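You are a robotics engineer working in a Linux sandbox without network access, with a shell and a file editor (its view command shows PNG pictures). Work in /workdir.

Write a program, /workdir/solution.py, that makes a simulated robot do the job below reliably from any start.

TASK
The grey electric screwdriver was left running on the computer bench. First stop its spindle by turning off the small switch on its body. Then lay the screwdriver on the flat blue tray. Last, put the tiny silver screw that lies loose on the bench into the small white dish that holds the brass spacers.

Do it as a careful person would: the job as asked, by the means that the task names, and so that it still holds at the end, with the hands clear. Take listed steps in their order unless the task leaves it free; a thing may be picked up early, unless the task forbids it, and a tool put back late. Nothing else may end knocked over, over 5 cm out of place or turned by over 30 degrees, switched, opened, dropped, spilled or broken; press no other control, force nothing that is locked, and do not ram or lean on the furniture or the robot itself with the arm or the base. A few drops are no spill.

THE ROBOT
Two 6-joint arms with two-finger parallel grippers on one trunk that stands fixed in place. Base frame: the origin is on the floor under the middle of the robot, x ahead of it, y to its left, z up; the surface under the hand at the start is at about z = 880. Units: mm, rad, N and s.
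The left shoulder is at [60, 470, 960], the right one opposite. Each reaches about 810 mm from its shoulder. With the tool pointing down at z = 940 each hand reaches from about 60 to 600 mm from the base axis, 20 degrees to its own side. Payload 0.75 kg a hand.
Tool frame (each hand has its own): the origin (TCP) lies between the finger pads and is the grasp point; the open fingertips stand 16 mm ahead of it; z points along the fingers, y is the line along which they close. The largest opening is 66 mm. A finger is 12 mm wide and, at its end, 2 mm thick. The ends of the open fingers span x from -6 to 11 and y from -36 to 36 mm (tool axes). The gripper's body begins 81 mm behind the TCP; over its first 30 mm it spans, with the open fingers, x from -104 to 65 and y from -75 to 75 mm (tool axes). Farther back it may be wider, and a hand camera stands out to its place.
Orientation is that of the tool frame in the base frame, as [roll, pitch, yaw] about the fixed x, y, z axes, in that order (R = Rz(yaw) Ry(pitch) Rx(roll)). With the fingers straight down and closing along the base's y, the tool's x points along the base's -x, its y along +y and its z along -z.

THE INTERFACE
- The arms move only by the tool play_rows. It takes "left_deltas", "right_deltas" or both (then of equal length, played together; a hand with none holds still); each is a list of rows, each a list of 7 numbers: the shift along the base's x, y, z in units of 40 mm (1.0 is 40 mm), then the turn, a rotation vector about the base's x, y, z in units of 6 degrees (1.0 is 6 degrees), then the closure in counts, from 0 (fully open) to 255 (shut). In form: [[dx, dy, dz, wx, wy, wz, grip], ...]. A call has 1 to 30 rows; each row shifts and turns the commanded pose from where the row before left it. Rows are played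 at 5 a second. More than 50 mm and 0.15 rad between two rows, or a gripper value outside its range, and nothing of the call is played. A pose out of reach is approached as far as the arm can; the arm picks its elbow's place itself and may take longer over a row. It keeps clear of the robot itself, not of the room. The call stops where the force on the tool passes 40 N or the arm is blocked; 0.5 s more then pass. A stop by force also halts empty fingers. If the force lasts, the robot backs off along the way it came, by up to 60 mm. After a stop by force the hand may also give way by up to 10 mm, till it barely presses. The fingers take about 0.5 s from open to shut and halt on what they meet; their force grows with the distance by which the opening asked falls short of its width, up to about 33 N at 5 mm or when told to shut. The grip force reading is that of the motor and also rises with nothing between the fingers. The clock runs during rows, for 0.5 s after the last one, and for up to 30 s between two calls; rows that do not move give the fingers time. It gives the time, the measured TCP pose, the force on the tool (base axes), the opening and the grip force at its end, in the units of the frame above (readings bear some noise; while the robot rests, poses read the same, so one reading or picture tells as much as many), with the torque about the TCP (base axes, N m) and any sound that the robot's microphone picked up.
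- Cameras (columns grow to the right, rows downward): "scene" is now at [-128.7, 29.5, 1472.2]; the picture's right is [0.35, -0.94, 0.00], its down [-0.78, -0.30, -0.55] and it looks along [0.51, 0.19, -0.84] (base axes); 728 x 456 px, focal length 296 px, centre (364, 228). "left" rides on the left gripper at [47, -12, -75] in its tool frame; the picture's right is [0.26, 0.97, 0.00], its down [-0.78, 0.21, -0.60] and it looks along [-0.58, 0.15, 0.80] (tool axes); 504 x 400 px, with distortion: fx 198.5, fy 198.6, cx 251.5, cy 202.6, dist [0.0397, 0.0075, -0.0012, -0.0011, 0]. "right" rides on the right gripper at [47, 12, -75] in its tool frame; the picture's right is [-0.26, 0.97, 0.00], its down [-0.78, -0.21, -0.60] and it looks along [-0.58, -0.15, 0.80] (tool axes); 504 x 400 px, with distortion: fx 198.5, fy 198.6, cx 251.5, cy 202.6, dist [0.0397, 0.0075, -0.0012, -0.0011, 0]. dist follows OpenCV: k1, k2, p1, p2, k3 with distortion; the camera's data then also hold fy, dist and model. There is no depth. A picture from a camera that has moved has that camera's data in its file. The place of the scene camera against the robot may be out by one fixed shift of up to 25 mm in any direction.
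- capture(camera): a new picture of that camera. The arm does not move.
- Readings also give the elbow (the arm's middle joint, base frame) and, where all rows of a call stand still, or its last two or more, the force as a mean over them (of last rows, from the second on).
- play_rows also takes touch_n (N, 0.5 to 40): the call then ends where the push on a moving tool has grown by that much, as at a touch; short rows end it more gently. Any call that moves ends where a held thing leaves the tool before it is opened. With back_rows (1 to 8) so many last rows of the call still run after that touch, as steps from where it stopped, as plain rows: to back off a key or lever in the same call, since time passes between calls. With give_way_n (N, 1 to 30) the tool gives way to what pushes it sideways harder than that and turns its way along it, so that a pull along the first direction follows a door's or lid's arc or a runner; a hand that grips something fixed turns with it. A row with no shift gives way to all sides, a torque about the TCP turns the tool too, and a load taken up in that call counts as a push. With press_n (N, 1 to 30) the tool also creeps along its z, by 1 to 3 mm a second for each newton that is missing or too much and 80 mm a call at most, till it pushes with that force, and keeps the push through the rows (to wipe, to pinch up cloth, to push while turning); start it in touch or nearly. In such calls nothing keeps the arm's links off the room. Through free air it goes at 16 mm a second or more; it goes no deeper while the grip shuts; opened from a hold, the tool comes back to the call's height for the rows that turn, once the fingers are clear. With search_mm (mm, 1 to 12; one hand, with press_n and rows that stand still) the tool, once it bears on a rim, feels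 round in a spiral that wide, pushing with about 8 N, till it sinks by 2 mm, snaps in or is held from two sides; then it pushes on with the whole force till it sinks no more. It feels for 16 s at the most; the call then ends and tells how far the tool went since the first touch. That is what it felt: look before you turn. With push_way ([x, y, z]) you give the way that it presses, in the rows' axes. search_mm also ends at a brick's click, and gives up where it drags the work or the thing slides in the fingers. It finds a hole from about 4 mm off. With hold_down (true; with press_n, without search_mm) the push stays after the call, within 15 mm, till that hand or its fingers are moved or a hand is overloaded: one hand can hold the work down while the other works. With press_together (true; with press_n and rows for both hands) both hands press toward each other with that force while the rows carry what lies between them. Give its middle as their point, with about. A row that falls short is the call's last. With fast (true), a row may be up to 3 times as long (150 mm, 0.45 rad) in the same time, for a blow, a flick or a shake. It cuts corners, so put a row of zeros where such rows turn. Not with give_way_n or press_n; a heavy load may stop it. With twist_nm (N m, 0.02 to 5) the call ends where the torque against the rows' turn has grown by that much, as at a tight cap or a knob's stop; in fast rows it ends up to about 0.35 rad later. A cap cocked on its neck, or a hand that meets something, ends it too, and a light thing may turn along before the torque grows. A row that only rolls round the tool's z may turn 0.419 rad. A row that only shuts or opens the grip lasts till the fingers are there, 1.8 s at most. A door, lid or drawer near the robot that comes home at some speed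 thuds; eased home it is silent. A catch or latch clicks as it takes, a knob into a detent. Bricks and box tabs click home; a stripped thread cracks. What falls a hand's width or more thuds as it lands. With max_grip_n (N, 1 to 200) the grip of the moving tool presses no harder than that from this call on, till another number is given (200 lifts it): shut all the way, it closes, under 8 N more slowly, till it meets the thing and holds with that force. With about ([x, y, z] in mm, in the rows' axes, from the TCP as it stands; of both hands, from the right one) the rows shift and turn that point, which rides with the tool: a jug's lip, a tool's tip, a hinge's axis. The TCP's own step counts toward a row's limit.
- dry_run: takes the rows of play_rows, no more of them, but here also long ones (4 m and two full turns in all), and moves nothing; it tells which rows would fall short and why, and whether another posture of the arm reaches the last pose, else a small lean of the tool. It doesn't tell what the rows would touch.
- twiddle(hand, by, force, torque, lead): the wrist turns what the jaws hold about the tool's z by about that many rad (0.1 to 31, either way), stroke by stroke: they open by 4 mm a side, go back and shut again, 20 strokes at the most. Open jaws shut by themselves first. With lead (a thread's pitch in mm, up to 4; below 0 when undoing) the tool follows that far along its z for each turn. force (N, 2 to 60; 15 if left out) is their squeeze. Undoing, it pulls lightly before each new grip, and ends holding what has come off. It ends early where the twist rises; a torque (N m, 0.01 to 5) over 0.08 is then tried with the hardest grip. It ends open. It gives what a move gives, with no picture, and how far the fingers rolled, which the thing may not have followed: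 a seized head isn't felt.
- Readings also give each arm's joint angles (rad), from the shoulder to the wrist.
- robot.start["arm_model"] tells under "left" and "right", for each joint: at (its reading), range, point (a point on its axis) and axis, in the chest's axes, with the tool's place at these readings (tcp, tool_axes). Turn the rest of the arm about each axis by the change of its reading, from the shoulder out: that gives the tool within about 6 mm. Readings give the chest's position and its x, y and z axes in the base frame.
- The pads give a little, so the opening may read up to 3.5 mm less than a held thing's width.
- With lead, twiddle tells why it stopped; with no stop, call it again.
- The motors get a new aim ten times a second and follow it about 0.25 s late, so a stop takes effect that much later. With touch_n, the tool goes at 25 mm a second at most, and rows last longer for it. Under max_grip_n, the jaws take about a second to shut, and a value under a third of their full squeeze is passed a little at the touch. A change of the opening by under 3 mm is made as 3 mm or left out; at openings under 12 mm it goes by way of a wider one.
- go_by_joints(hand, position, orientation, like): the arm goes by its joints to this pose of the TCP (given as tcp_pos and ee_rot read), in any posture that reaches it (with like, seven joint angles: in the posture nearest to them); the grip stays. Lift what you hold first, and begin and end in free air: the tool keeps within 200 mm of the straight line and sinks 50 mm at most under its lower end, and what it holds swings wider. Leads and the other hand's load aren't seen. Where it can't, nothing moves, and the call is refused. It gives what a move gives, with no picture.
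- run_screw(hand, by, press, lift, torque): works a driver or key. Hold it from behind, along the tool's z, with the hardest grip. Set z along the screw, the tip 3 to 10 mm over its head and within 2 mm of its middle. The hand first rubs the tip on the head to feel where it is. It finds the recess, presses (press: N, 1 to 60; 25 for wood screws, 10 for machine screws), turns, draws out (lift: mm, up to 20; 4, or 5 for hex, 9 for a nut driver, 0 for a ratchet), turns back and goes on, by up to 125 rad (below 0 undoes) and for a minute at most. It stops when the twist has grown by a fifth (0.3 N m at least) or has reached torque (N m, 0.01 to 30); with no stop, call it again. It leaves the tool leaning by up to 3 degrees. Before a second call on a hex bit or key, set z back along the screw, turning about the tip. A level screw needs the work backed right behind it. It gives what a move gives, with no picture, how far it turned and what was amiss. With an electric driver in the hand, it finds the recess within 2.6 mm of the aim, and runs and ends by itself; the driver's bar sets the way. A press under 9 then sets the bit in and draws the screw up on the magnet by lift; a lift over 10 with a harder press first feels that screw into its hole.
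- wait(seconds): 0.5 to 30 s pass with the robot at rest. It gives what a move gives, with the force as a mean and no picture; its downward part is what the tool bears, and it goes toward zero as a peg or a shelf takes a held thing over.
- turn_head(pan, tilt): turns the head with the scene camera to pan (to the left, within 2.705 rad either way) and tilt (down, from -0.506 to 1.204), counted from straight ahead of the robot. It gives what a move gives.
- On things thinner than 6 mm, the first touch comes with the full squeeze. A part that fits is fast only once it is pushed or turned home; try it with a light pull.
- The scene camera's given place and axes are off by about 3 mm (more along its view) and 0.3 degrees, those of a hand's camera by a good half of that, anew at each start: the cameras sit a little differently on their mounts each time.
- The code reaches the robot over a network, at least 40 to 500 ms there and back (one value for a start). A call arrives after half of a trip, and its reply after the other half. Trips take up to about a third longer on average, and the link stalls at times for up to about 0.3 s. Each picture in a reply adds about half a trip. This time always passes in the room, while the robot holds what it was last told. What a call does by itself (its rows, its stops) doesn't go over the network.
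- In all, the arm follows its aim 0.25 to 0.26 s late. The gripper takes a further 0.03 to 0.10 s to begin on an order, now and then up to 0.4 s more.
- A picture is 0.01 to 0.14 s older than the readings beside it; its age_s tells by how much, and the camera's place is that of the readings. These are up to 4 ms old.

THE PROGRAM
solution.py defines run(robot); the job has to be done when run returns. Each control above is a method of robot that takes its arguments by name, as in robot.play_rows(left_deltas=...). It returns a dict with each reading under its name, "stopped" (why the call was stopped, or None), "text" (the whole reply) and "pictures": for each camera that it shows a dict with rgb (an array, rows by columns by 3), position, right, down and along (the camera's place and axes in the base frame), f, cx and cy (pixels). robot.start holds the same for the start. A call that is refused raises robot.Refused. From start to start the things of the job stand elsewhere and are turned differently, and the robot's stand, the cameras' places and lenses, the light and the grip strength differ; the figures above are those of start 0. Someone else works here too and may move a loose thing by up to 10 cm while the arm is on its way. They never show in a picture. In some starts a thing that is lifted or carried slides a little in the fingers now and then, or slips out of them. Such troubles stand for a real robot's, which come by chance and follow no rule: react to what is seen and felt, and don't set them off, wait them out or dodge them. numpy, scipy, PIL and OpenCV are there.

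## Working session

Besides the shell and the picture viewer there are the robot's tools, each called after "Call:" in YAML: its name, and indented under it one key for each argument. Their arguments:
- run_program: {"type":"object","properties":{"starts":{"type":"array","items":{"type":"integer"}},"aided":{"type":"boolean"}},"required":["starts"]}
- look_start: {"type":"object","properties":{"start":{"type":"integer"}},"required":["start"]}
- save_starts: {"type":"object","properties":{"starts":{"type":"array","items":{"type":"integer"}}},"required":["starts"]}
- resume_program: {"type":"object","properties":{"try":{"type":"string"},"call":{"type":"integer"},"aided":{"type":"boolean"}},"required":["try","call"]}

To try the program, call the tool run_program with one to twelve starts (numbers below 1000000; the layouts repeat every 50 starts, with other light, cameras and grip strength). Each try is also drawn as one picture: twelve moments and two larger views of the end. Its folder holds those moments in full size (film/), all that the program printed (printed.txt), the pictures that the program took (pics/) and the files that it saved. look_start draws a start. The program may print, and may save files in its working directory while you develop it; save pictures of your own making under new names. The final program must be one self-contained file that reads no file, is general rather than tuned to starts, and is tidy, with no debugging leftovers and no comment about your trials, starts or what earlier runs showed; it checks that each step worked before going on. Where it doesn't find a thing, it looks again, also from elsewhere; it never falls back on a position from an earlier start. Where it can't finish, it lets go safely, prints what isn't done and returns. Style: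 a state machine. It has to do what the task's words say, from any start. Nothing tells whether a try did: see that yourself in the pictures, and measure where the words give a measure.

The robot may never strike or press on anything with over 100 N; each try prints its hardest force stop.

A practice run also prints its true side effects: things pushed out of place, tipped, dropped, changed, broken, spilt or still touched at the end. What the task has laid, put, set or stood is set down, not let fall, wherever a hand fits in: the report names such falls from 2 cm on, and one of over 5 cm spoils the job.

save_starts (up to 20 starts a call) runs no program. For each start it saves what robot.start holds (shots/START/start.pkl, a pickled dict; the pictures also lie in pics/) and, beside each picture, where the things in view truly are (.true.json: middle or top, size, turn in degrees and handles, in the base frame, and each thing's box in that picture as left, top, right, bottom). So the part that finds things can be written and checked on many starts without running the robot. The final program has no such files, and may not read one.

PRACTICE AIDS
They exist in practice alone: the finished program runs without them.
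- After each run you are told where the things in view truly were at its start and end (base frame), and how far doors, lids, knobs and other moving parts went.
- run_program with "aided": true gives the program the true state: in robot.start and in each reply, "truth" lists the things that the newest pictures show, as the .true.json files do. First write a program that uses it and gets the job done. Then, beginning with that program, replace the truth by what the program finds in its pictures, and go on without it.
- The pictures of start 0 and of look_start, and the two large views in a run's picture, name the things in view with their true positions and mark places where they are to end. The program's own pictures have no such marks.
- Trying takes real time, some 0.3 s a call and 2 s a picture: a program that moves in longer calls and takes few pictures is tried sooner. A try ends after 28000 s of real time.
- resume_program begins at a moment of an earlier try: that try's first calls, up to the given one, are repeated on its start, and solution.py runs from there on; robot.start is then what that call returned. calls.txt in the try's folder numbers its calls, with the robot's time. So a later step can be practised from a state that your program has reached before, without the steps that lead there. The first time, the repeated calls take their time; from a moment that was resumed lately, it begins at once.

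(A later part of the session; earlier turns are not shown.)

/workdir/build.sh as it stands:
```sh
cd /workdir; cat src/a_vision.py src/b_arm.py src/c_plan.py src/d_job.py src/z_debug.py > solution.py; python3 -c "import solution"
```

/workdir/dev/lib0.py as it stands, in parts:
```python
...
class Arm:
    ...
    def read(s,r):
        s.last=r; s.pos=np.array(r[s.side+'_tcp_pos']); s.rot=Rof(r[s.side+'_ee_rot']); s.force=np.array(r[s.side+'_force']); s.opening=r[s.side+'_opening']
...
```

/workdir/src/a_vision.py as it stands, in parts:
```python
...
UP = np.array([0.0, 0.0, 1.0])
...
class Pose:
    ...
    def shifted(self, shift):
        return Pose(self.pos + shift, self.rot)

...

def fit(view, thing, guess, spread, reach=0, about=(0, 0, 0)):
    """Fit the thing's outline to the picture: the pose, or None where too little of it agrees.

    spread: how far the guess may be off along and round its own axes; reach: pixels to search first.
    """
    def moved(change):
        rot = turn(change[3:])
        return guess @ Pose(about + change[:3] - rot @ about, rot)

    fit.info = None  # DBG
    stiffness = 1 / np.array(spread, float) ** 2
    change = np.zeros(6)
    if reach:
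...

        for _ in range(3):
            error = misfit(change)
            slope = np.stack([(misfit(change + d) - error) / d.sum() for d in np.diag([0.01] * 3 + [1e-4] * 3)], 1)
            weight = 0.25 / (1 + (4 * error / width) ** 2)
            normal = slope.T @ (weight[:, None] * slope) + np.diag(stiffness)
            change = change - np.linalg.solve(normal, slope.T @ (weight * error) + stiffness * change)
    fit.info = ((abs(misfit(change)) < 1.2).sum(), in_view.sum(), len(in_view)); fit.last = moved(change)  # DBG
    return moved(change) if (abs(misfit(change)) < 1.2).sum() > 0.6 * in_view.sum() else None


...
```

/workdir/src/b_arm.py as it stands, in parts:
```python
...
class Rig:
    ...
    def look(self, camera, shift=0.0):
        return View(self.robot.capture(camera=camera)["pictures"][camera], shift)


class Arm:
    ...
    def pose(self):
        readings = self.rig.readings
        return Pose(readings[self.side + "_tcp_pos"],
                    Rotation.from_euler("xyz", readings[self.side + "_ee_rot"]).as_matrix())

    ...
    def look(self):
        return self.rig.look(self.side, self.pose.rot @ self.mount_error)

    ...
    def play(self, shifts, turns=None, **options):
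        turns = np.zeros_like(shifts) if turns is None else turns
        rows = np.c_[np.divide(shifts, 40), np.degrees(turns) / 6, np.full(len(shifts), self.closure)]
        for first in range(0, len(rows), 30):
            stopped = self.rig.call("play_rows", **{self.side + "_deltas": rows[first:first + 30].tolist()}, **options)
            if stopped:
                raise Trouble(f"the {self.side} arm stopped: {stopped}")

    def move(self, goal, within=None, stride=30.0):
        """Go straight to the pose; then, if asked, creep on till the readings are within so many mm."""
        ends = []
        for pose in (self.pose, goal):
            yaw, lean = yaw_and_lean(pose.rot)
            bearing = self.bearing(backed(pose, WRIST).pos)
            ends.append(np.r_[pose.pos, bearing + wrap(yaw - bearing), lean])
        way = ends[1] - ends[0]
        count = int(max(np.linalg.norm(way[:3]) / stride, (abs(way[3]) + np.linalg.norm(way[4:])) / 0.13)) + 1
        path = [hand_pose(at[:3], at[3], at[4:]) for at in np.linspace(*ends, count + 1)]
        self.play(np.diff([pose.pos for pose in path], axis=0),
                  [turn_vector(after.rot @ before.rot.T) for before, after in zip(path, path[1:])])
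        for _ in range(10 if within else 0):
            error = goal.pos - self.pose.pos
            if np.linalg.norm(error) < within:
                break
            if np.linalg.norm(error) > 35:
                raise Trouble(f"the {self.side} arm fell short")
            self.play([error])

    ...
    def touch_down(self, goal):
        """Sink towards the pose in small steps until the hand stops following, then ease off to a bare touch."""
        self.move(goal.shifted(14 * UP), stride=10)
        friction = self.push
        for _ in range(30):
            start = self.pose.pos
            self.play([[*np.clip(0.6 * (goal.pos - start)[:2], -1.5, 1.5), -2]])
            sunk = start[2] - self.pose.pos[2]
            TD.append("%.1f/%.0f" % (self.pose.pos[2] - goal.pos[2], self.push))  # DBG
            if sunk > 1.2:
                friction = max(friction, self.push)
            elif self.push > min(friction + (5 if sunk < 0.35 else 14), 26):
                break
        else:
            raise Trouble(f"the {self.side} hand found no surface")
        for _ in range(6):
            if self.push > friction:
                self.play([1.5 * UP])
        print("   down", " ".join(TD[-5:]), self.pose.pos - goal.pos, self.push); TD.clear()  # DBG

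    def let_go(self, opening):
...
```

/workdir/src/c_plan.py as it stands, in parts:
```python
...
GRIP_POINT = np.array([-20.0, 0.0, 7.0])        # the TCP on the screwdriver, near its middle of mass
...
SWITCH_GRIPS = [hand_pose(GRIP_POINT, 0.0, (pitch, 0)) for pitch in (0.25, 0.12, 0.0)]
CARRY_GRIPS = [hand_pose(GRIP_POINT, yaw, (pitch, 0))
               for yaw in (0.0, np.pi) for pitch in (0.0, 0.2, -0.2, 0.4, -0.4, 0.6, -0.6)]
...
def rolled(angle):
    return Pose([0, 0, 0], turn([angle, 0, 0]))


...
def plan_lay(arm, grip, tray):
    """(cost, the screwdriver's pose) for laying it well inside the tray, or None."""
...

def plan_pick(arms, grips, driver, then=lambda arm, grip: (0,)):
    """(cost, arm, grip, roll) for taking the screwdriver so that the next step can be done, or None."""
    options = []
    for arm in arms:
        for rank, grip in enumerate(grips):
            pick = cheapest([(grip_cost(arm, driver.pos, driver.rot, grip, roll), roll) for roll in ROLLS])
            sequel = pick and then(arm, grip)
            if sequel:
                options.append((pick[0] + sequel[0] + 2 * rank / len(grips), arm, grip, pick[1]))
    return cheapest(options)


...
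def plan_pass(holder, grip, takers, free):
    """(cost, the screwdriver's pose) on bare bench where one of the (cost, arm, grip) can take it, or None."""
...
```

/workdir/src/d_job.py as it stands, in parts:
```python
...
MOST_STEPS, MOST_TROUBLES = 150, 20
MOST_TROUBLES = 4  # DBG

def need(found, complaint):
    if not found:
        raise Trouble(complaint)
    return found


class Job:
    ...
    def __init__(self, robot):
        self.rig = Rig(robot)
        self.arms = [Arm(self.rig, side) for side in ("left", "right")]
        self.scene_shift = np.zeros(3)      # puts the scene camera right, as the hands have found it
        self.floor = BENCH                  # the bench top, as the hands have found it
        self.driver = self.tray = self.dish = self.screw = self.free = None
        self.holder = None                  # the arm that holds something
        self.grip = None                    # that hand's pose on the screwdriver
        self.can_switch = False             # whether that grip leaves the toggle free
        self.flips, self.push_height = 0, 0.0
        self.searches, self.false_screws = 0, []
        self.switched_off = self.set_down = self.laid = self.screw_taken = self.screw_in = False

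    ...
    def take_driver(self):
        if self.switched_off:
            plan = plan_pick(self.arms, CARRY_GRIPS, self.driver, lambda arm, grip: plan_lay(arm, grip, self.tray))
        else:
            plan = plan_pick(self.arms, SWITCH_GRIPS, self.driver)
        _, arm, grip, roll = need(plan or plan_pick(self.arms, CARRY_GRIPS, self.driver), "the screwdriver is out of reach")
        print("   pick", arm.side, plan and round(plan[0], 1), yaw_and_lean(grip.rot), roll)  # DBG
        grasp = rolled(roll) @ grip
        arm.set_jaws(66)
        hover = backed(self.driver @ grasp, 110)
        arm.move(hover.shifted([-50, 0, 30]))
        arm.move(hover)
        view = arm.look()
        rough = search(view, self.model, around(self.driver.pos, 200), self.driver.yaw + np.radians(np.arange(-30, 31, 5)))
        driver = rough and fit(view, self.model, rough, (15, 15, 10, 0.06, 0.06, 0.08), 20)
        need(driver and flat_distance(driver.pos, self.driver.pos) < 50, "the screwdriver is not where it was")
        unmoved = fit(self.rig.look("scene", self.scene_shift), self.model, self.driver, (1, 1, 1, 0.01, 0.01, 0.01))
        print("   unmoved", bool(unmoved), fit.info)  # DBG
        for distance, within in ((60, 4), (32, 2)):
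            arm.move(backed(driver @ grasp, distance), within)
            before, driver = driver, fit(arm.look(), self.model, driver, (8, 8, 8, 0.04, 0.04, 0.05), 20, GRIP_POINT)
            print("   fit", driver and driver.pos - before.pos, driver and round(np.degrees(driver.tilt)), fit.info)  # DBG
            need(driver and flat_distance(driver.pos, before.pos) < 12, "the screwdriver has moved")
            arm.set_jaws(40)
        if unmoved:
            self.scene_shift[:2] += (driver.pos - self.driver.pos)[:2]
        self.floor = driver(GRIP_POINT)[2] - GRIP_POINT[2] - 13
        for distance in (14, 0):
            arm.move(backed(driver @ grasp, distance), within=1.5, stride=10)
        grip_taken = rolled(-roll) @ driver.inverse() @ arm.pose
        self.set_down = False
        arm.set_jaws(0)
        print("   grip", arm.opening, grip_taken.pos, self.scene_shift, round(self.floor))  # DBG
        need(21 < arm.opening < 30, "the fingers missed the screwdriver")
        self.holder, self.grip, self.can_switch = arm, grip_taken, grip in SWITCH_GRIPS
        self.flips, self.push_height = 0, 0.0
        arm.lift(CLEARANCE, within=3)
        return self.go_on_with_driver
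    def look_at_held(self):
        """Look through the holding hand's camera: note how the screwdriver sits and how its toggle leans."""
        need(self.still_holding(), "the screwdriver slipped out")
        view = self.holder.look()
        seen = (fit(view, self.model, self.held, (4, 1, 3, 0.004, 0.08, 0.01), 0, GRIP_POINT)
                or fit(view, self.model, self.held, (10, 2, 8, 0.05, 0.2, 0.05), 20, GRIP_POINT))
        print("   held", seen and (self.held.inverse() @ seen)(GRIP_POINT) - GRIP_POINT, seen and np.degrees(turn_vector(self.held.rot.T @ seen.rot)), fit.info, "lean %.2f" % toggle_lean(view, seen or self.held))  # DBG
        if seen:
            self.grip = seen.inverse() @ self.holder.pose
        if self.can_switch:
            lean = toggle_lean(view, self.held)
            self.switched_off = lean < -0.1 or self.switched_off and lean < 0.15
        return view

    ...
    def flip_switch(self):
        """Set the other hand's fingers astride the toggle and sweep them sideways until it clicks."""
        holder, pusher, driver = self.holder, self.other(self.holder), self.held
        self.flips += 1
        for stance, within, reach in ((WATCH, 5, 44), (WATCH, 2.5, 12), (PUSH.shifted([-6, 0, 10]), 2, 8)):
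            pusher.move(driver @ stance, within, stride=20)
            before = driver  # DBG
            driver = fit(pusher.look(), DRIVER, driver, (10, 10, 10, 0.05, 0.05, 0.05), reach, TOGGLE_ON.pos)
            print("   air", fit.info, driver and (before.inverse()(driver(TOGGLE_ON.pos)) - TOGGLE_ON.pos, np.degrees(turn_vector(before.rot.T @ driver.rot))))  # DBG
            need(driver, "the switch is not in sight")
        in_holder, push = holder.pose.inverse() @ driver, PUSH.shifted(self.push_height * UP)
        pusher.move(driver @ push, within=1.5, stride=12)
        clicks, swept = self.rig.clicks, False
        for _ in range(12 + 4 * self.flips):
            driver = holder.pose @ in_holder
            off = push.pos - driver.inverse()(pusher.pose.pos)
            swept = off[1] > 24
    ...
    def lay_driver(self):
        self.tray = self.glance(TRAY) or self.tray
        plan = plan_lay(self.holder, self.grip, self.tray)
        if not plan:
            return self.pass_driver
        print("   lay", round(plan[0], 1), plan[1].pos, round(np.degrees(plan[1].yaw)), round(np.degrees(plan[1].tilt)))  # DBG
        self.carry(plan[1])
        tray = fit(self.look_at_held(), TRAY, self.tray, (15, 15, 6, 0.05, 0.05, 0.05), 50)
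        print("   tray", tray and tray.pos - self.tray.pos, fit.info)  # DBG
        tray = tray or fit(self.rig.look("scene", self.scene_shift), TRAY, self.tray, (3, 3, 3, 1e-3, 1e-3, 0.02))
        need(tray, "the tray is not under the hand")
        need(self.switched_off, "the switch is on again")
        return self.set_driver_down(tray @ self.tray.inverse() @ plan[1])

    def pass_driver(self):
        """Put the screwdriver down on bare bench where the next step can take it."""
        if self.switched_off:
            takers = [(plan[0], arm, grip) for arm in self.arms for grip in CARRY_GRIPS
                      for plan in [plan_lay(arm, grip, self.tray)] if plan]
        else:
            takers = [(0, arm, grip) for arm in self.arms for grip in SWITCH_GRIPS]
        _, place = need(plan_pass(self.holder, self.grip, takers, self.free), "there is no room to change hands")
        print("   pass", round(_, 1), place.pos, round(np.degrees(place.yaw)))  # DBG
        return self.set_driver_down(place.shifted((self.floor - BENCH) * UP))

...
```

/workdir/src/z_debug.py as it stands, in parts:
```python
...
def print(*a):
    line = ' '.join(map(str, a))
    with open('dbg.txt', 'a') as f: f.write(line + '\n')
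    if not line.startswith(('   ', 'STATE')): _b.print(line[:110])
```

```bash
cd /workdir && python3 - <<'EOF'
import re
def sub(f,a,b):
    s=open(f).read(); assert s.count(a)==1,(f,a,s.count(a)); open(f,'w').write(s.replace(a,b))
A,B,C,D='src/a_vision.py','src/b_arm.py','src/c_plan.py','src/d_job.py'
sub(A,'reach=0, about=(0, 0, 0)):','reach=0, about=(0, 0, 0), least=0.6):')
sub(A,'''the pose, or None where too little of it agrees.

    spread: how far the guess may be off along and round its own axes; reach: pixels to search first.
''','''the pose, or None where less than the least share agrees.

    spread: how far the guess may be off along and round its own axes (round the point about);
    reach: how many pixels to search first.
''')
sub(A,'> 0.6 * in_view.sum()','> least * in_view.sum()')
sub(B,'''            if np.linalg.norm(error) < within:
                break
''','''            if np.linalg.norm(error) < within or error[2] < 0 and self.push > 15:
                break
''')
sub(B,'''"""Go straight to the pose; then, if asked, creep on till the readings are within so many mm."""''',
 '''"""Go straight to the pose; then, if asked, creep on till within so many mm or resting on something."""''')
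sub(B,'''        for _ in range(6):
            if self.push > friction:
                self.play([1.5 * UP])
        print("   down", " ".join(TD[-5:]), self.pose.pos - goal.pos, self.push); TD.clear()  # DBG
''','''        self.ease_off(friction)
        print("   down", " ".join(TD[-5:]), self.pose.pos - goal.pos, self.push); TD.clear()  # DBG

    def ease_off(self, push):
        for _ in range(6):
            if self.push > push:
                self.play([1.5 * UP])
''')
sub(C,'''def plan_pick(arms, grips, driver, then=lambda arm, grip: (0,)):
    """(cost, arm, grip, roll) for taking the screwdriver so that the next step can be done, or None."""
''','''def plan_pick(arms, grips, driver, failed, then=lambda arm, grip: (0,)):
    """(cost, arm, grip, roll) for taking the screwdriver so that the next step can be done, or None.

    Earlier grips are preferred, and so are those that are not among the failed (arm, grip).
    """
''')
sub(C,'''                options.append((pick[0] + sequel[0] + 2 * rank / len(grips), arm, grip, pick[1]))''',
'''                cost = pick[0] + sequel[0] + 2 * rank / len(grips) + failed.count((arm, grip))
                options.append((cost, arm, grip, pick[1]))''')
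sub(D,'''        if self.switched_off:
            plan = plan_pick(self.arms, CARRY_GRIPS, self.driver, lambda arm, grip: plan_lay(arm, grip, self.tray))
        else:
            plan = plan_pick(self.arms, SWITCH_GRIPS, self.driver)
        _, arm, grip, roll = need(plan or plan_pick(self.arms, CARRY_GRIPS, self.driver), "the screwdriver is out of reach")
''','''        if self.switched_off:
            plan = plan_pick(self.arms, CARRY_GRIPS, self.driver, self.failed_picks,
                             then=lambda arm, grip: plan_lay(arm, grip, self.tray))
        else:
            plan = plan_pick(self.arms, SWITCH_GRIPS, self.driver, self.failed_picks)
        _, arm, grip, roll = need(plan or plan_pick(self.arms, CARRY_GRIPS, self.driver, self.failed_picks),
                                  "the screwdriver is out of reach")
        self.failed_picks.append((arm, grip))
''')
sub(D,'''        grasp = rolled(roll) @ grip
''','''        grasp = rolled(roll) @ grip.shifted(20 * abs(roll) * UP)        # keeps the lower fingertip off the bench
''')
sub(D,'''            before, driver = driver, fit(arm.look(), self.model, driver, (8, 8, 8, 0.04, 0.04, 0.05), 20, GRIP_POINT)
''','''            before = driver
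            driver = fit(arm.look(), self.model, driver, (8, 8, 8, 0.04, 0.04, 0.05), 20, GRIP_POINT, least=0.45)
''')
sub(D,'''        grip_taken = rolled(-roll)''','''        arm.ease_off(11)
        grip_taken = rolled(-roll)''')
sub(D,'''        self.flips, self.push_height = 0, 0.0
        arm.lift''','''        self.failed_picks, self.flips, self.push_height = [], 0, 0.0
        arm.lift''')
sub(D,'''        self.flips, self.push_height = 0, 0.0
        self.searches''','''        self.failed_picks, self.flips, self.push_height = [], 0, 0.0
        self.searches''')
sub(D,'0.05, 0.2, 0.05), 20, GRIP_POINT))','0.05, 0.2, 0.05), 20, GRIP_POINT, least=0.5))')
sub(D,'''        if not plan:
            return self.pass_driver
''','''        passing = plan and plan[0] > 4 and self.plan_handover()
        if not plan or passing and passing[0] + 2 < plan[0]:
            return self.pass_driver
''')
sub(D,'''    def pass_driver(self):
        """Put the screwdriver down on bare bench where the next step can take it."""
        if self.switched_off:''','''    def plan_handover(self):
        if self.switched_off:''')
sub(D,'''        _, place = need(plan_pass(self.holder, self.grip, takers, self.free), "there is no room to change hands")
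''','''        return plan_pass(self.holder, self.grip, takers, self.free)

    def pass_driver(self):
        """Put the screwdriver down on bare bench where the next step can take it."""
        _, place = need(self.plan_handover(), "there is no room to change hands")
''')
sub(D,'MOST_TROUBLES = 4  # DBG','MOST_TROUBLES = 8  # DBG')
EOF
sh build.sh; python3 -c "import solution"
```

```text
(no output)
```

Call:
run_program:
  starts: [12,17,24,19,1,8]

```text
start 12: the program ran to its end; ended at 279 s after 262 calls; force stops 0; side effects: none; picture: runs/017_start12/film.png
truly, at the start (base frame, mm): electric screwdriver switch middle [503.0, 78.0, 912.0], turned to 28.0 degrees (shut -28.0, open 28.0); electric screwdriver middle [501.0, 16.0, 893.0], turned -88.0 degrees; repair tray middle [488.0, -250.0, 887.0], turned 153.0 degrees; hex screw middle [355.0, 128.0, 884.0], turned -77.0 degrees; parts dish middle [285.0, -38.0, 887.0], turned -175.0 degrees; brass board spacer middle [276.0, -54.0, 887.0], turned -122.0 degrees; brass board spacer middle [254.0, -35.0, 887.0], turned -99.0 degrees; brass board spacer middle [314.0, -42.0, 887.0], turned -168.0 degrees; brass board spacer middle [290.0, -25.0, 887.0], turned -145.0 degrees; patch cable middle [380.0, 280.0, 883.0]; network plug middle [527.0, 220.0, 886.0], turned -90.0 degrees; cable lug middle [600.0, 170.0, 887.0], turned 90.0 degrees; crimping press lever middle [671.0, 30.0, 1087.0], turned to -0.0 degrees (shut 0.0, open 50.0); network plug middle [527.0, 340.0, 886.0], turned -90.0 degrees
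truly, at the end (base frame, mm): electric screwdriver switch middle [428.0, -243.0, 916.0], turned to -28.0 degrees (shut -28.0, open 28.0); electric screwdriver middle [490.0, -254.0, 897.0], turned -12.0 degrees; repair tray middle [485.0, -252.0, 887.0], turned 152.0 degrees; hex screw middle [294.0, -47.0, 888.0], turned -161.0 degrees; parts dish middle [283.0, -39.0, 887.0], turned -175.0 degrees; hard disk middle [350.0, 580.0, 965.0], turned -90.0 degrees; hard disk middle [425.0, 580.0, 965.0], turned -90.0 degrees; laptop service hatch middle [440.0, -542.0, 912.0], turned to -0.0 degrees (shut 0.0, open 110.0); disk rack middle [388.0, 580.0, 911.0], turned -90.0 degrees; patch cable middle [380.0, 280.0, 883.0]; laptop base middle [448.0, -580.0, 895.0], turned -90.0 degrees; network plug middle [527.0, 340.0, 886.0], turned -90.0 degrees; network plug middle [527.0, 220.0, 886.0], turned -90.0 degrees
truly, parts that move: electric screwdriver switch turns from -28 (shut) to 28 (open) degrees: 28 at the start, -28 to 28 on the way, -28 at the end; crimping press lever turns from 0 (shut) to 50 (open) degrees: -0 at the start, -0 to -0 on the way, -0 at the end; laptop service hatch turns from 0 (shut) to 110 (open) degrees: -0 at the start, -0 to -0 on the way, -0 at the end; disk copier erase key slides from 0 (shut) to 3 (open) mm: -0 at the start, -0 to -0 on the way, -0 at the end; cable tester power switch turns from -28 (shut) to 28 (open) degrees: -28 at the start, -28 to -28 on the way, -28 at the end; disk copier power switch turns from -28 (shut) to 28 (open) degrees: -28 at the start, -28 to -28 on the way, -28 at the end; air duster switch turns from -28 (shut) to 28 (open) degrees: -28 at the start, -28 to -28 on the way, -28 at the end
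Trouble: the screwdriver has moved
Trouble: the screw is not where it seemed to be
Done: the screwdriver is off and on the tray, the screw is in the dish.
calls 262 pics 44 clock 278.2

start 17: the program ran to its end; ended at 389 s after 294 calls; force stops 0; side effects: none; picture: runs/017_start17/film.png
truly, at the start (base frame, mm): electric screwdriver switch middle [476.0, 83.0, 912.0], turned to 28.0 degrees (shut -28.0, open 28.0); electric screwdriver middle [492.0, 22.0, 893.0], turned -72.0 degrees; repair tray middle [455.0, -243.0, 887.0], turned 164.0 degrees; hex screw middle [343.0, 87.0, 884.0], turned 67.0 degrees; parts dish middle [361.0, -9.0, 887.0], turned -32.0 degrees; brass board spacer middle [349.0, -17.0, 887.0], turned -2.0 degrees; brass board spacer middle [340.0, 12.0, 887.0], turned -25.0 degrees; brass board spacer middle [384.0, -31.0, 887.0], turned 44.0 degrees; patch cable middle [380.0, 280.0, 883.0]; network plug middle [527.0, 220.0, 886.0], turned -90.0 degrees; cable lug middle [600.0, 170.0, 887.0], turned 90.0 degrees; crimping press lever middle [671.0, 30.0, 1087.0], turned to -0.0 degrees (shut 0.0, open 50.0); network plug middle [527.0, 340.0, 886.0], turned -90.0 degrees
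truly, at the end (base frame, mm): electric screwdriver switch middle [389.0, -241.0, 916.0], turned to -28.0 degrees (shut -28.0, open 28.0); electric screwdriver middle [451.0, -238.0, 897.0], turned 0.0 degrees; repair tray middle [453.0, -241.0, 887.0], turned 164.0 degrees; hex screw middle [363.0, 4.0, 888.0], turned 35.0 degrees; parts dish middle [360.0, -8.0, 887.0], turned -32.0 degrees; hard disk middle [350.0, 580.0, 965.0], turned -90.0 degrees; hard disk middle [425.0, 580.0, 965.0], turned -90.0 degrees; laptop service hatch middle [440.0, -542.0, 912.0], turned to -0.0 degrees (shut 0.0, open 110.0); disk rack middle [388.0, 580.0, 911.0], turned -90.0 degrees; patch cable middle [380.0, 280.0, 883.0]; laptop base middle [448.0, -580.0, 895.0], turned -90.0 degrees; network plug middle [527.0, 340.0, 886.0], turned -90.0 degrees; network plug middle [527.0, 220.0, 886.0], turned -90.0 degrees
truly, parts that move: electric screwdriver switch turns from -28 (shut) to 28 (open) degrees: 28 at the start, -28 to 28 on the way, -28 at the end; crimping press lever turns from 0 (shut) to 50 (open) degrees: -0 at the start, -0 to -0 on the way, -0 at the end; disk copier power switch turns from -28 (shut) to 28 (open) degrees: -28 at the start, -28 to -28 on the way, -28 at the end; laptop service hatch turns from 0 (shut) to 110 (open) degrees: -0 at the start, -0 to -0 on the way, -0 at the end; disk copier erase key slides from 0 (shut) to 3 (open) mm: -0 at the start, -0 to -0 on the way, -0 at the end; cable tester power switch turns from -28 (shut) to 28 (open) degrees: -28 at the start, -28 to -28 on the way, -28 at the end; air duster switch turns from -28 (shut) to 28 (open) degrees: -28 at the start, -28 to -28 on the way, -28 at the end
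Trouble: the switch is not in sight
Trouble: the switch is not in sight
Trouble: the fingers missed the screw
Done: the screwdriver is off and on the tray, the screw is in the dish.
calls 294 pics 50 clock 388.6

start 24: the program ran to its end; ended at 247 s after 245 calls; force stops 0; side effects: none; picture: runs/017_start24/film.png
truly, at the start (base frame, mm): electric screwdriver middle [490.0, 32.0, 893.0], turned 90.0 degrees; repair tray middle [484.0, -235.0, 887.0], turned -170.0 degrees; hex screw middle [450.0, 128.0, 884.0], turned -72.0 degrees; parts dish middle [363.0, -2.0, 887.0], turned -39.0 degrees; brass board spacer middle [345.0, 21.0, 887.0], turned -32.0 degrees; brass board spacer middle [350.0, -8.0, 887.0], turned -9.0 degrees; brass board spacer middle [381.0, 3.0, 887.0], turned 14.0 degrees; brass board spacer middle [383.0, -27.0, 887.0], turned 37.0 degrees; patch cable middle [380.0, 280.0, 883.0]; network plug middle [527.0, 220.0, 886.0], turned -90.0 degrees; crimping press lever middle [671.0, 30.0, 1087.0], turned to -0.0 degrees (shut 0.0, open 50.0); cable lug middle [600.0, 170.0, 887.0], turned 90.0 degrees; air duster switch middle [714.0, -255.0, 1055.0], turned to -28.0 degrees (shut -28.0, open 28.0); network plug middle [527.0, 340.0, 886.0], turned -90.0 degrees; air duster middle [718.0, -305.0, 964.0], turned -90.0 degrees; laptop service hatch middle [440.0, -542.0, 912.0], turned to -0.0 degrees (shut 0.0, open 110.0)
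truly, at the end (base frame, mm): electric screwdriver switch middle [431.0, -264.0, 916.0], turned to -28.0 degrees (shut -28.0, open 28.0); electric screwdriver middle [486.0, -234.0, 897.0], turned 26.0 degrees; repair tray middle [484.0, -235.0, 887.0], turned -170.0 degrees; hex screw middle [360.0, -10.0, 887.0], turned -156.0 degrees; parts dish middle [359.0, 1.0, 887.0], turned -39.0 degrees; hard disk middle [350.0, 580.0, 965.0], turned -90.0 degrees; hard disk middle [425.0, 580.0, 965.0], turned -90.0 degrees; laptop service hatch middle [440.0, -542.0, 912.0], turned to -0.0 degrees (shut 0.0, open 110.0); disk rack middle [388.0, 580.0, 911.0], turned -90.0 degrees; patch cable middle [380.0, 280.0, 883.0]; laptop base middle [448.0, -580.0, 895.0], turned -90.0 degrees; network plug middle [527.0, 340.0, 886.0], turned -90.0 degrees; network plug middle [527.0, 220.0, 886.0], turned -90.0 degrees
truly, parts that move: crimping press lever turns from 0 (shut) to 50 (open) degrees: -0 at the start, -0 to -0 on the way, -0 at the end; air duster switch turns from -28 (shut) to 28 (open) degrees: -28 at the start, -28 to -28 on the way, -28 at the end; laptop service hatch turns from 0 (shut) to 110 (open) degrees: -0 at the start, -0 to -0 on the way, -0 at the end; disk copier erase key slides from 0 (shut) to 3 (open) mm: -0 at the start, -0 to -0 on the way, -0 at the end; cable tester power switch turns from -28 (shut) to 28 (open) degrees: -28 at the start, -28 to -28 on the way, -28 at the end; electric screwdriver switch turns from -28 (shut) to 28 (open) degrees: 28 at the start, -28 to 28 on the way, -28 at the end; disk copier power switch turns from -28 (shut) to 28 (open) degrees: -28 at the start, -28 to -28 on the way, -28 at the end
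Done: the screwdriver is off and on the tray, the screw is in the dish.
calls 245 pics 35 clock 246.6

start 19: the program ran to its end; ended at 340 s after 298 calls; force stops 0; side effects: none; picture: runs/017_start19/film.png
truly, at the start (base frame, mm): electric screwdriver switch middle [505.0, 45.0, 912.0], turned to 28.0 degrees (shut -28.0, open 28.0); electric screwdriver middle [479.0, 102.0, 893.0], turned 118.0 degrees; repair tray middle [488.0, -178.0, 887.0], turned -21.0 degrees; hex screw middle [386.0, 199.0, 884.0], turned -149.0 degrees; parts dish middle [369.0, 36.0, 887.0], turned 82.0 degrees; brass board spacer middle [355.0, 48.0, 887.0], turned 135.0 degrees; brass board spacer middle [379.0, 66.0, 887.0], turned 158.0 degrees; brass board spacer middle [359.0, 8.0, 887.0], turned 89.0 degrees; patch cable middle [430.0, 330.0, 883.0]; network plug middle [577.0, 270.0, 886.0], turned -90.0 degrees
truly, at the end (base frame, mm): electric screwdriver switch middle [429.0, -182.0, 916.0], turned to -28.0 degrees (shut -28.0, open 28.0); electric screwdriver middle [491.0, -184.0, 897.0], turned -5.0 degrees; repair tray middle [487.0, -183.0, 887.0], turned -21.0 degrees; hex screw middle [348.0, 33.0, 887.0], turned -148.0 degrees; parts dish middle [365.0, 36.0, 887.0], turned 81.0 degrees; hard disk middle [400.0, 630.0, 965.0], turned -90.0 degrees; patch cable middle [430.0, 330.0, 883.0]; laptop service hatch middle [490.0, -492.0, 912.0], turned to -0.0 degrees (shut 0.0, open 110.0); hard disk middle [475.0, 630.0, 965.0], turned -90.0 degrees; laptop base middle [498.0, -530.0, 895.0], turned -90.0 degrees; disk rack middle [438.0, 630.0, 911.0], turned -90.0 degrees; network plug middle [577.0, 390.0, 886.0],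 turned -90.0 degrees; network plug middle [577.0, 270.0, 886.0], turned -90.0 degrees
truly, parts that move: electric screwdriver switch turns from -28 (shut) to 28 (open) degrees: 28 at the start, -28 to 28 on the way, -28 at the end; laptop service hatch turns from 0 (shut) to 110 (open) degrees: -0 at the start, -0 to -0 on the way, -0 at the end; crimping press lever turns from 0 (shut) to 50 (open) degrees: -0 at the start, -0 to -0 on the way, -0 at the end; cable tester power switch turns from -28 (shut) to 28 (open) degrees: -28 at the start, -28 to -28 on the way, -28 at the end; air duster switch turns from -28 (shut) to 28 (open) degrees: -28 at the start, -28 to -28 on the way, -28 at the end
Done: the screwdriver is off and on the tray, the screw is in the dish.
calls 298 pics 43 clock 339.5

start 1: the program ran to its end; ended at 267 s after 194 calls; force stops 0; side effects: electric screwdriver was let fall 5 cm into its place; picture: runs/017_start1/film.png
truly, at the start (base frame, mm): electric screwdriver switch middle [359.0, 51.0, 912.0], turned to 28.0 degrees (shut -28.0, open 28.0); electric screwdriver middle [376.0, 111.0, 893.0], turned 77.0 degrees; repair tray middle [282.0, -156.0, 887.0], turned 84.0 degrees; hex screw middle [309.0, 273.0, 884.0], turned -61.0 degrees; parts dish middle [244.0, 152.0, 887.0], turned 143.0 degrees; laptop service hatch middle [390.0, -442.0, 912.0], turned to -0.0 degrees (shut 0.0, open 110.0); patch cable middle [330.0, 380.0, 883.0]; network plug middle [477.0, 320.0, 886.0], turned -90.0 degrees; laptop base middle [398.0, -480.0, 895.0], turned -90.0 degrees; network plug middle [477.0, 440.0, 886.0], turned -90.0 degrees; cable lug middle [550.0, 270.0, 887.0], turned 90.0 degrees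; crimping press lever middle [621.0, 130.0, 1087.0], turned to -0.0 degrees (shut 0.0, open 50.0); cable tester power switch middle [634.0, 337.0, 923.0], turned to -28.0 degrees (shut -28.0, open 28.0); crimping press middle [618.0, 130.0, 945.0], turned -90.0 degrees; cable tester middle [668.0, 380.0, 904.0], turned -90.0 degrees; hard disk middle [375.0, 680.0, 965.0], turned -90.0 degrees
truly, at the end (base frame, mm): electric screwdriver switch middle [265.0, 132.0, 896.0], turned to -27.9 degrees (shut -28.0, open 28.0); electric screwdriver middle [316.0, 172.0, 893.0], turned 55.0 degrees; repair tray middle [282.0, -156.0, 887.0], turned 84.0 degrees; parts dish middle [210.0, 169.0, 887.0], turned 147.0 degrees; laptop service hatch middle [390.0, -442.0, 912.0], turned to -0.0 degrees (shut 0.0, open 110.0); patch cable middle [330.0, 380.0, 883.0]; laptop base middle [398.0, -480.0, 895.0], turned -90.0 degrees; hard disk middle [300.0, 680.0, 965.0], turned -90.0 degrees; network plug middle [477.0, 440.0, 886.0], turned -90.0 degrees; hard disk middle [375.0, 680.0, 965.0], turned -90.0 degrees; network plug middle [477.0, 320.0, 886.0], turned -90.0 degrees; brass board spacer middle [203.0, 188.0, 887.0], turned -138.0 degrees; brass board spacer middle [233.0, 169.0, 887.0], turned -179.0 degrees; disk rack middle [338.0, 680.0, 911.0], turned -90.0 degrees; brass board spacer middle [209.0, 154.0, 887.0], turned -158.0 degrees; brass board spacer middle [241.0, 141.0, 887.0], turned 161.0 degrees
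truly, parts that move: electric screwdriver switch turns from -28 (shut) to 28 (open) degrees: 28 at the start, -28 to 28 on the way, -27.9 at the end; laptop service hatch turns from 0 (shut) to 110 (open) degrees: -0 at the start, -0 to -0 on the way, -0 at the end; crimping press lever turns from 0 (shut) to 50 (open) degrees: -0 at the start, -0 to -0 on the way, -0 at the end; cable tester power switch turns from -28 (shut) to 28 (open) degrees: -28 at the start, -28 to -28 on the way, -28 at the end; disk copier power switch turns from -28 (shut) to 28 (open) degrees: -28 at the start, -28 to -28 on the way, -28 at the end
Trouble: the left arm stopped: stopped in row 7 (left hand): the held thing left the tool; the commanded pose 
Trouble: the screwdriver is not where it was
Trouble: the screwdriver is not where it was
Trouble: the screwdriver is not where it was
Trouble: the screwdriver is not where it was
Trouble: the screwdriver is not where it was
Trouble: the screwdriver is not where it was
Trouble: the screwdriver is not where it was
Trouble: the screwdriver is not where it was
Not done: laying it on the tray, putting the screw into the dish
calls 194 pics 36 clock 266.5

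start 8: the program ran to its end; ended at 195 s after 190 calls; force stops 0; side effects: spacer dish was pushed out of place; picture: runs/017_start8/film.png
truly, at the start (base frame, mm): electric screwdriver middle [515.0, 155.0, 893.0], turned 88.0 degrees; repair tray middle [464.0, -86.0, 887.0], turned 8.0 degrees; hex screw middle [384.0, 274.0, 884.0], turned 138.0 degrees; parts dish middle [380.0, 119.0, 887.0], turned 12.0 degrees; brass board spacer middle [387.0, 136.0, 887.0], turned 65.0 degrees; brass board spacer middle [350.0, 119.0, 887.0], turned 19.0 degrees; brass board spacer middle [376.0, 105.0, 887.0], turned 42.0 degrees; laptop service hatch middle [440.0, -392.0, 912.0], turned to -0.0 degrees (shut 0.0, open 110.0); brass board spacer middle [412.0, 119.0, 887.0], turned 88.0 degrees; patch cable middle [380.0, 430.0, 883.0]; laptop base middle [448.0, -430.0, 895.0], turned -90.0 degrees; network plug middle [527.0, 370.0, 886.0], turned -90.0 degrees; crimping press lever middle [671.0, 180.0, 1087.0], turned to -0.0 degrees (shut 0.0, open 50.0); cable lug middle [600.0, 320.0, 887.0], turned 90.0 degrees; network plug middle [527.0, 490.0, 886.0], turned -90.0 degrees; cable tester power switch middle [684.0, 387.0, 923.0], turned to -28.0 degrees (shut -28.0, open 28.0)
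truly, at the end (base frame, mm): electric screwdriver middle [424.0, -47.0, 897.0], turned 172.0 degrees; repair tray middle [463.0, -82.0, 887.0], turned 8.0 degrees; hex screw middle [475.0, 106.0, 888.0], turned -1.0 degrees; parts dish middle [459.0, 120.0, 887.0], turned 34.0 degrees; laptop service hatch middle [440.0, -392.0, 912.0], turned to -0.0 degrees (shut 0.0, open 110.0); patch cable middle [380.0, 430.0, 883.0]; laptop base middle [448.0, -430.0, 895.0], turned -90.0 degrees; network plug middle [527.0, 370.0, 886.0], turned -90.0 degrees; hard disk middle [350.0, 730.0, 965.0], turned -90.0 degrees; network plug middle [527.0, 490.0, 886.0], turned -90.0 degrees; hard disk middle [425.0, 730.0, 965.0], turned -90.0 degrees; disk rack middle [388.0, 730.0, 911.0], turned -90.0 degrees; cable lug middle [600.0, 320.0, 887.0], turned 90.0 degrees; brass board spacer middle [457.0, 137.0, 887.0], turned 86.0 degrees
truly, parts that move: laptop service hatch turns from 0 (shut) to 110 (open) degrees: -0 at the start, -0 to -0 on the way, -0 at the end; crimping press lever turns from 0 (shut) to 50 (open) degrees: -0 at the start, -0 to -0 on the way, -0 at the end; cable tester power switch turns from -28 (shut) to 28 (open) degrees: -28 at the start, -28 to -28 on the way, -28 at the end; electric screwdriver switch turns from -28 (shut) to 28 (open) degrees: 28 at the start, -28 to 28 on the way, -28 at the end; air duster switch turns from -28 (shut) to 28 (open) degrees: -28 at the start, -28 to -28 on the way, -28 at the end
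Done: the screwdriver is off and on the tray, the screw is in the dish.
calls 190 pics 28 clock 195.1
```

```bash
cd /workdir && cat runs/017_start8/dbg.txt | cut -c1-220; echo; head -40 runs/017_start1/dbg.txt | cut -c1-220
```

```text
STATE survey 0.0
STATE take_driver 3.9
   pick left 0.5 (-0.0, array([ 0.3, -0. ])) -0.15
   unmoved True (28, 33, 43)
   fit [1.9 0.4 1.6] 6 (123, 125, 166)
   fit [1.6 1.1 1.5] 6 (144, 149, 210)
   grip 26.3 [-19.4  -1.    9.9] [-1.9  5.2  0. ] 879
STATE go_on_with_driver 30.6
   held [ 0.3 -1.6  1. ] [ 0.   0.2 -0.5] (151, 215, 282) lean 0.12
STATE show_switch 30.6
   show 2.3 [308.  228.  936.8] 75
   held [1.3 0.2 1.7] [0.  0.8 0.2] (167, 225, 288) lean 0.25
STATE flip_switch 41.8
   air (78, 97, 124) (array([-7. , -6.9, -9.6]), array([ 3.6, -1.8, -2.3]))
   air (88, 107, 115) (array([ 2.2, -0.6,  0.4]), array([-0.1,  0.4, -0.6]))
   air (98, 116, 125) (array([-0.1, -1.3,  0.9]), array([-0.1,  0.1, -0.2]))
   heard click call 71
   sweep -1,-0/2 1,1/3 5,5/3 7,5/3 6,3/2 7,3/4 8,3/4 8,3/5 8,2/7 8,1/11 9,0/14 8,1/15 8,-1/16 14,-1/11 19,-1/15 25.5
   held [-3.2  0.5 -0.2] [ -0.  -12.1   2.2] (188, 229, 283) lean -0.64
STATE go_on_with_driver 75.8
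   held [-0.   0.   0.1] [-0.  -0.3 -0. ] (214, 236, 285) lean -0.50
STATE lay_driver 75.8
   lay 7.0 [429.1 -45.5 897. ] 173 17
   held [-0.7 -0.5  1.3] [-0.  -2.8 -0.7] (188, 220, 288) lean -0.67
   tray [ 3.3  4.9 -5.3] (151, 158, 400)
   down 3.7/6 3.7/7 3.7/6 3.7/7 3.6/8 [ 0.3 -0.2  3.8] 2.0
STATE survey 114.2
STATE seek_screw 124.2
   lookout [245. 240.] 0.8 [367.8 280.8]
STATE take_screw 129.6
   see 0.74 [10.7 -6. ] -1
   see 0.68 [1.5 1.7] 1
   gap 0.0 [4. 0. 0.] 24
   see 0.63 [ 0.3 -0.4] 6
   down 5.1/8 3.6/7 1.9/7 1.5/16 1.5/19 [ 0.1 -0.3  1.5] 5.8
   pinch 6.3 880.9
STATE place_screw 154.3
   dish [-2.3  3.2  1.1] (115, 126, 184)
   drop -5.6 [ 10. -14.  -3.]
   down 4.7/4 3.5/7 1.1/6 0.3/15 0.1/15 [ 1.7 -0.9  0.2] 6.4
STATE check_dish 184.6
   dish [-4.9  3.7 -0.4] (87, 96, 157)
   steel 163.0
STATE survey 190.0
Done: the screwdriver is off and on the tray, the screw is in the dish.
calls 190 pics 28 clock 195.1

STATE survey 0.0
STATE take_driver 4.0
   pick left 0.0 (-0.0, array([ 0.3, -0. ])) 0.0
   unmoved True (42, 46, 46)
   fit [ 3.1  2.1 -0.2] 3 (164, 175, 175)
   fit [0.8 1.1 0.1] 3 (162, 197, 214)
   grip 25.6 [-18.9   0.8   7.4] [ -6.3 -11.4   0. ] 879
STATE go_on_with_driver 29.7
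   held [1.4 2.2 2.5] [-0.  -0.2 -0.3] (159, 230, 295) lean 0.53
STATE show_switch 29.7
   show 0.8 [404.  180.  936.7] 65
   held [ 0.4 -0.1 -0.8] [-0.   0.6  0.1] (170, 231, 295) lean 0.48
STATE flip_switch 38.4
   air (78, 104, 114) (array([ 3.5, -5.4,  3.8]), array([ 0.6,  1.9, -0.9]))
   air (82, 110, 122) (array([-0.2,  1. , -0.5]), array([ 0.7, -0.7,  1.2]))
   air (81, 115, 131) (array([-0.1, -0.3,  0.9]), array([-0.3,  0.9, -0.3]))
   heard click call 63
   sweep -1,-1/2 2,1/3 6,2/4 7,3/4 8,3/5 8,3/3 9,2/5 9,1/5 10,0/6 10,0/9 11,0/12 17,0/5 20,0/12 25.6
   held [-1.6  0.3 -2.5] [-0.  -6.   1.2] (139, 200, 286) lean -0.44
STATE go_on_with_driver 73.1
   held [-0.3 -0.3  2.8] [ 0.  -2.3  0.1] (170, 238, 295) lean -0.47
STATE lay_driver 73.1
STATE pass_driver 73.1
   pass 4.2 [396. 156. 893.] 50
   down 7.4/7 6.9/8 6.0/8 5.1/12 5.1/17 [ 0.2 -1.3  5.1] 4.1
STATE survey 94.3
STATE take_driver 100.8
   pick left 4.1 (-0.0, array([-0.4, -0. ])) 0.0
   unmoved True (34, 39, 44)
   fit [ 1.3 -0.3  2.4] 4 (143, 148, 170)
   fit [ 1.5 -0.1  0.8] 3 (172, 179, 210)
   grip 25.6 [-20.3   0.2   7.2] [-8.9 -6.4  0. ] 877
STATE go_on_with_driver 125.0
   held [1.4 0.6 2.2] [-0.  -0.4  0.6] (178, 228, 311) lean -0.65
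STATE lay_driver 125.0
   lay 2.7 [ 250.1 -128.1  897. ] -95 9
   stopped stopped in row 7 (left hand): the held thing left the tool; the commanded pose is now the  call 116
Trouble: the left arm stopped: stopped in row 7 (left hand): the held thing left the tool; the commanded pose is now the measured one
STATE recover 128.6
STATE survey 130.9
```

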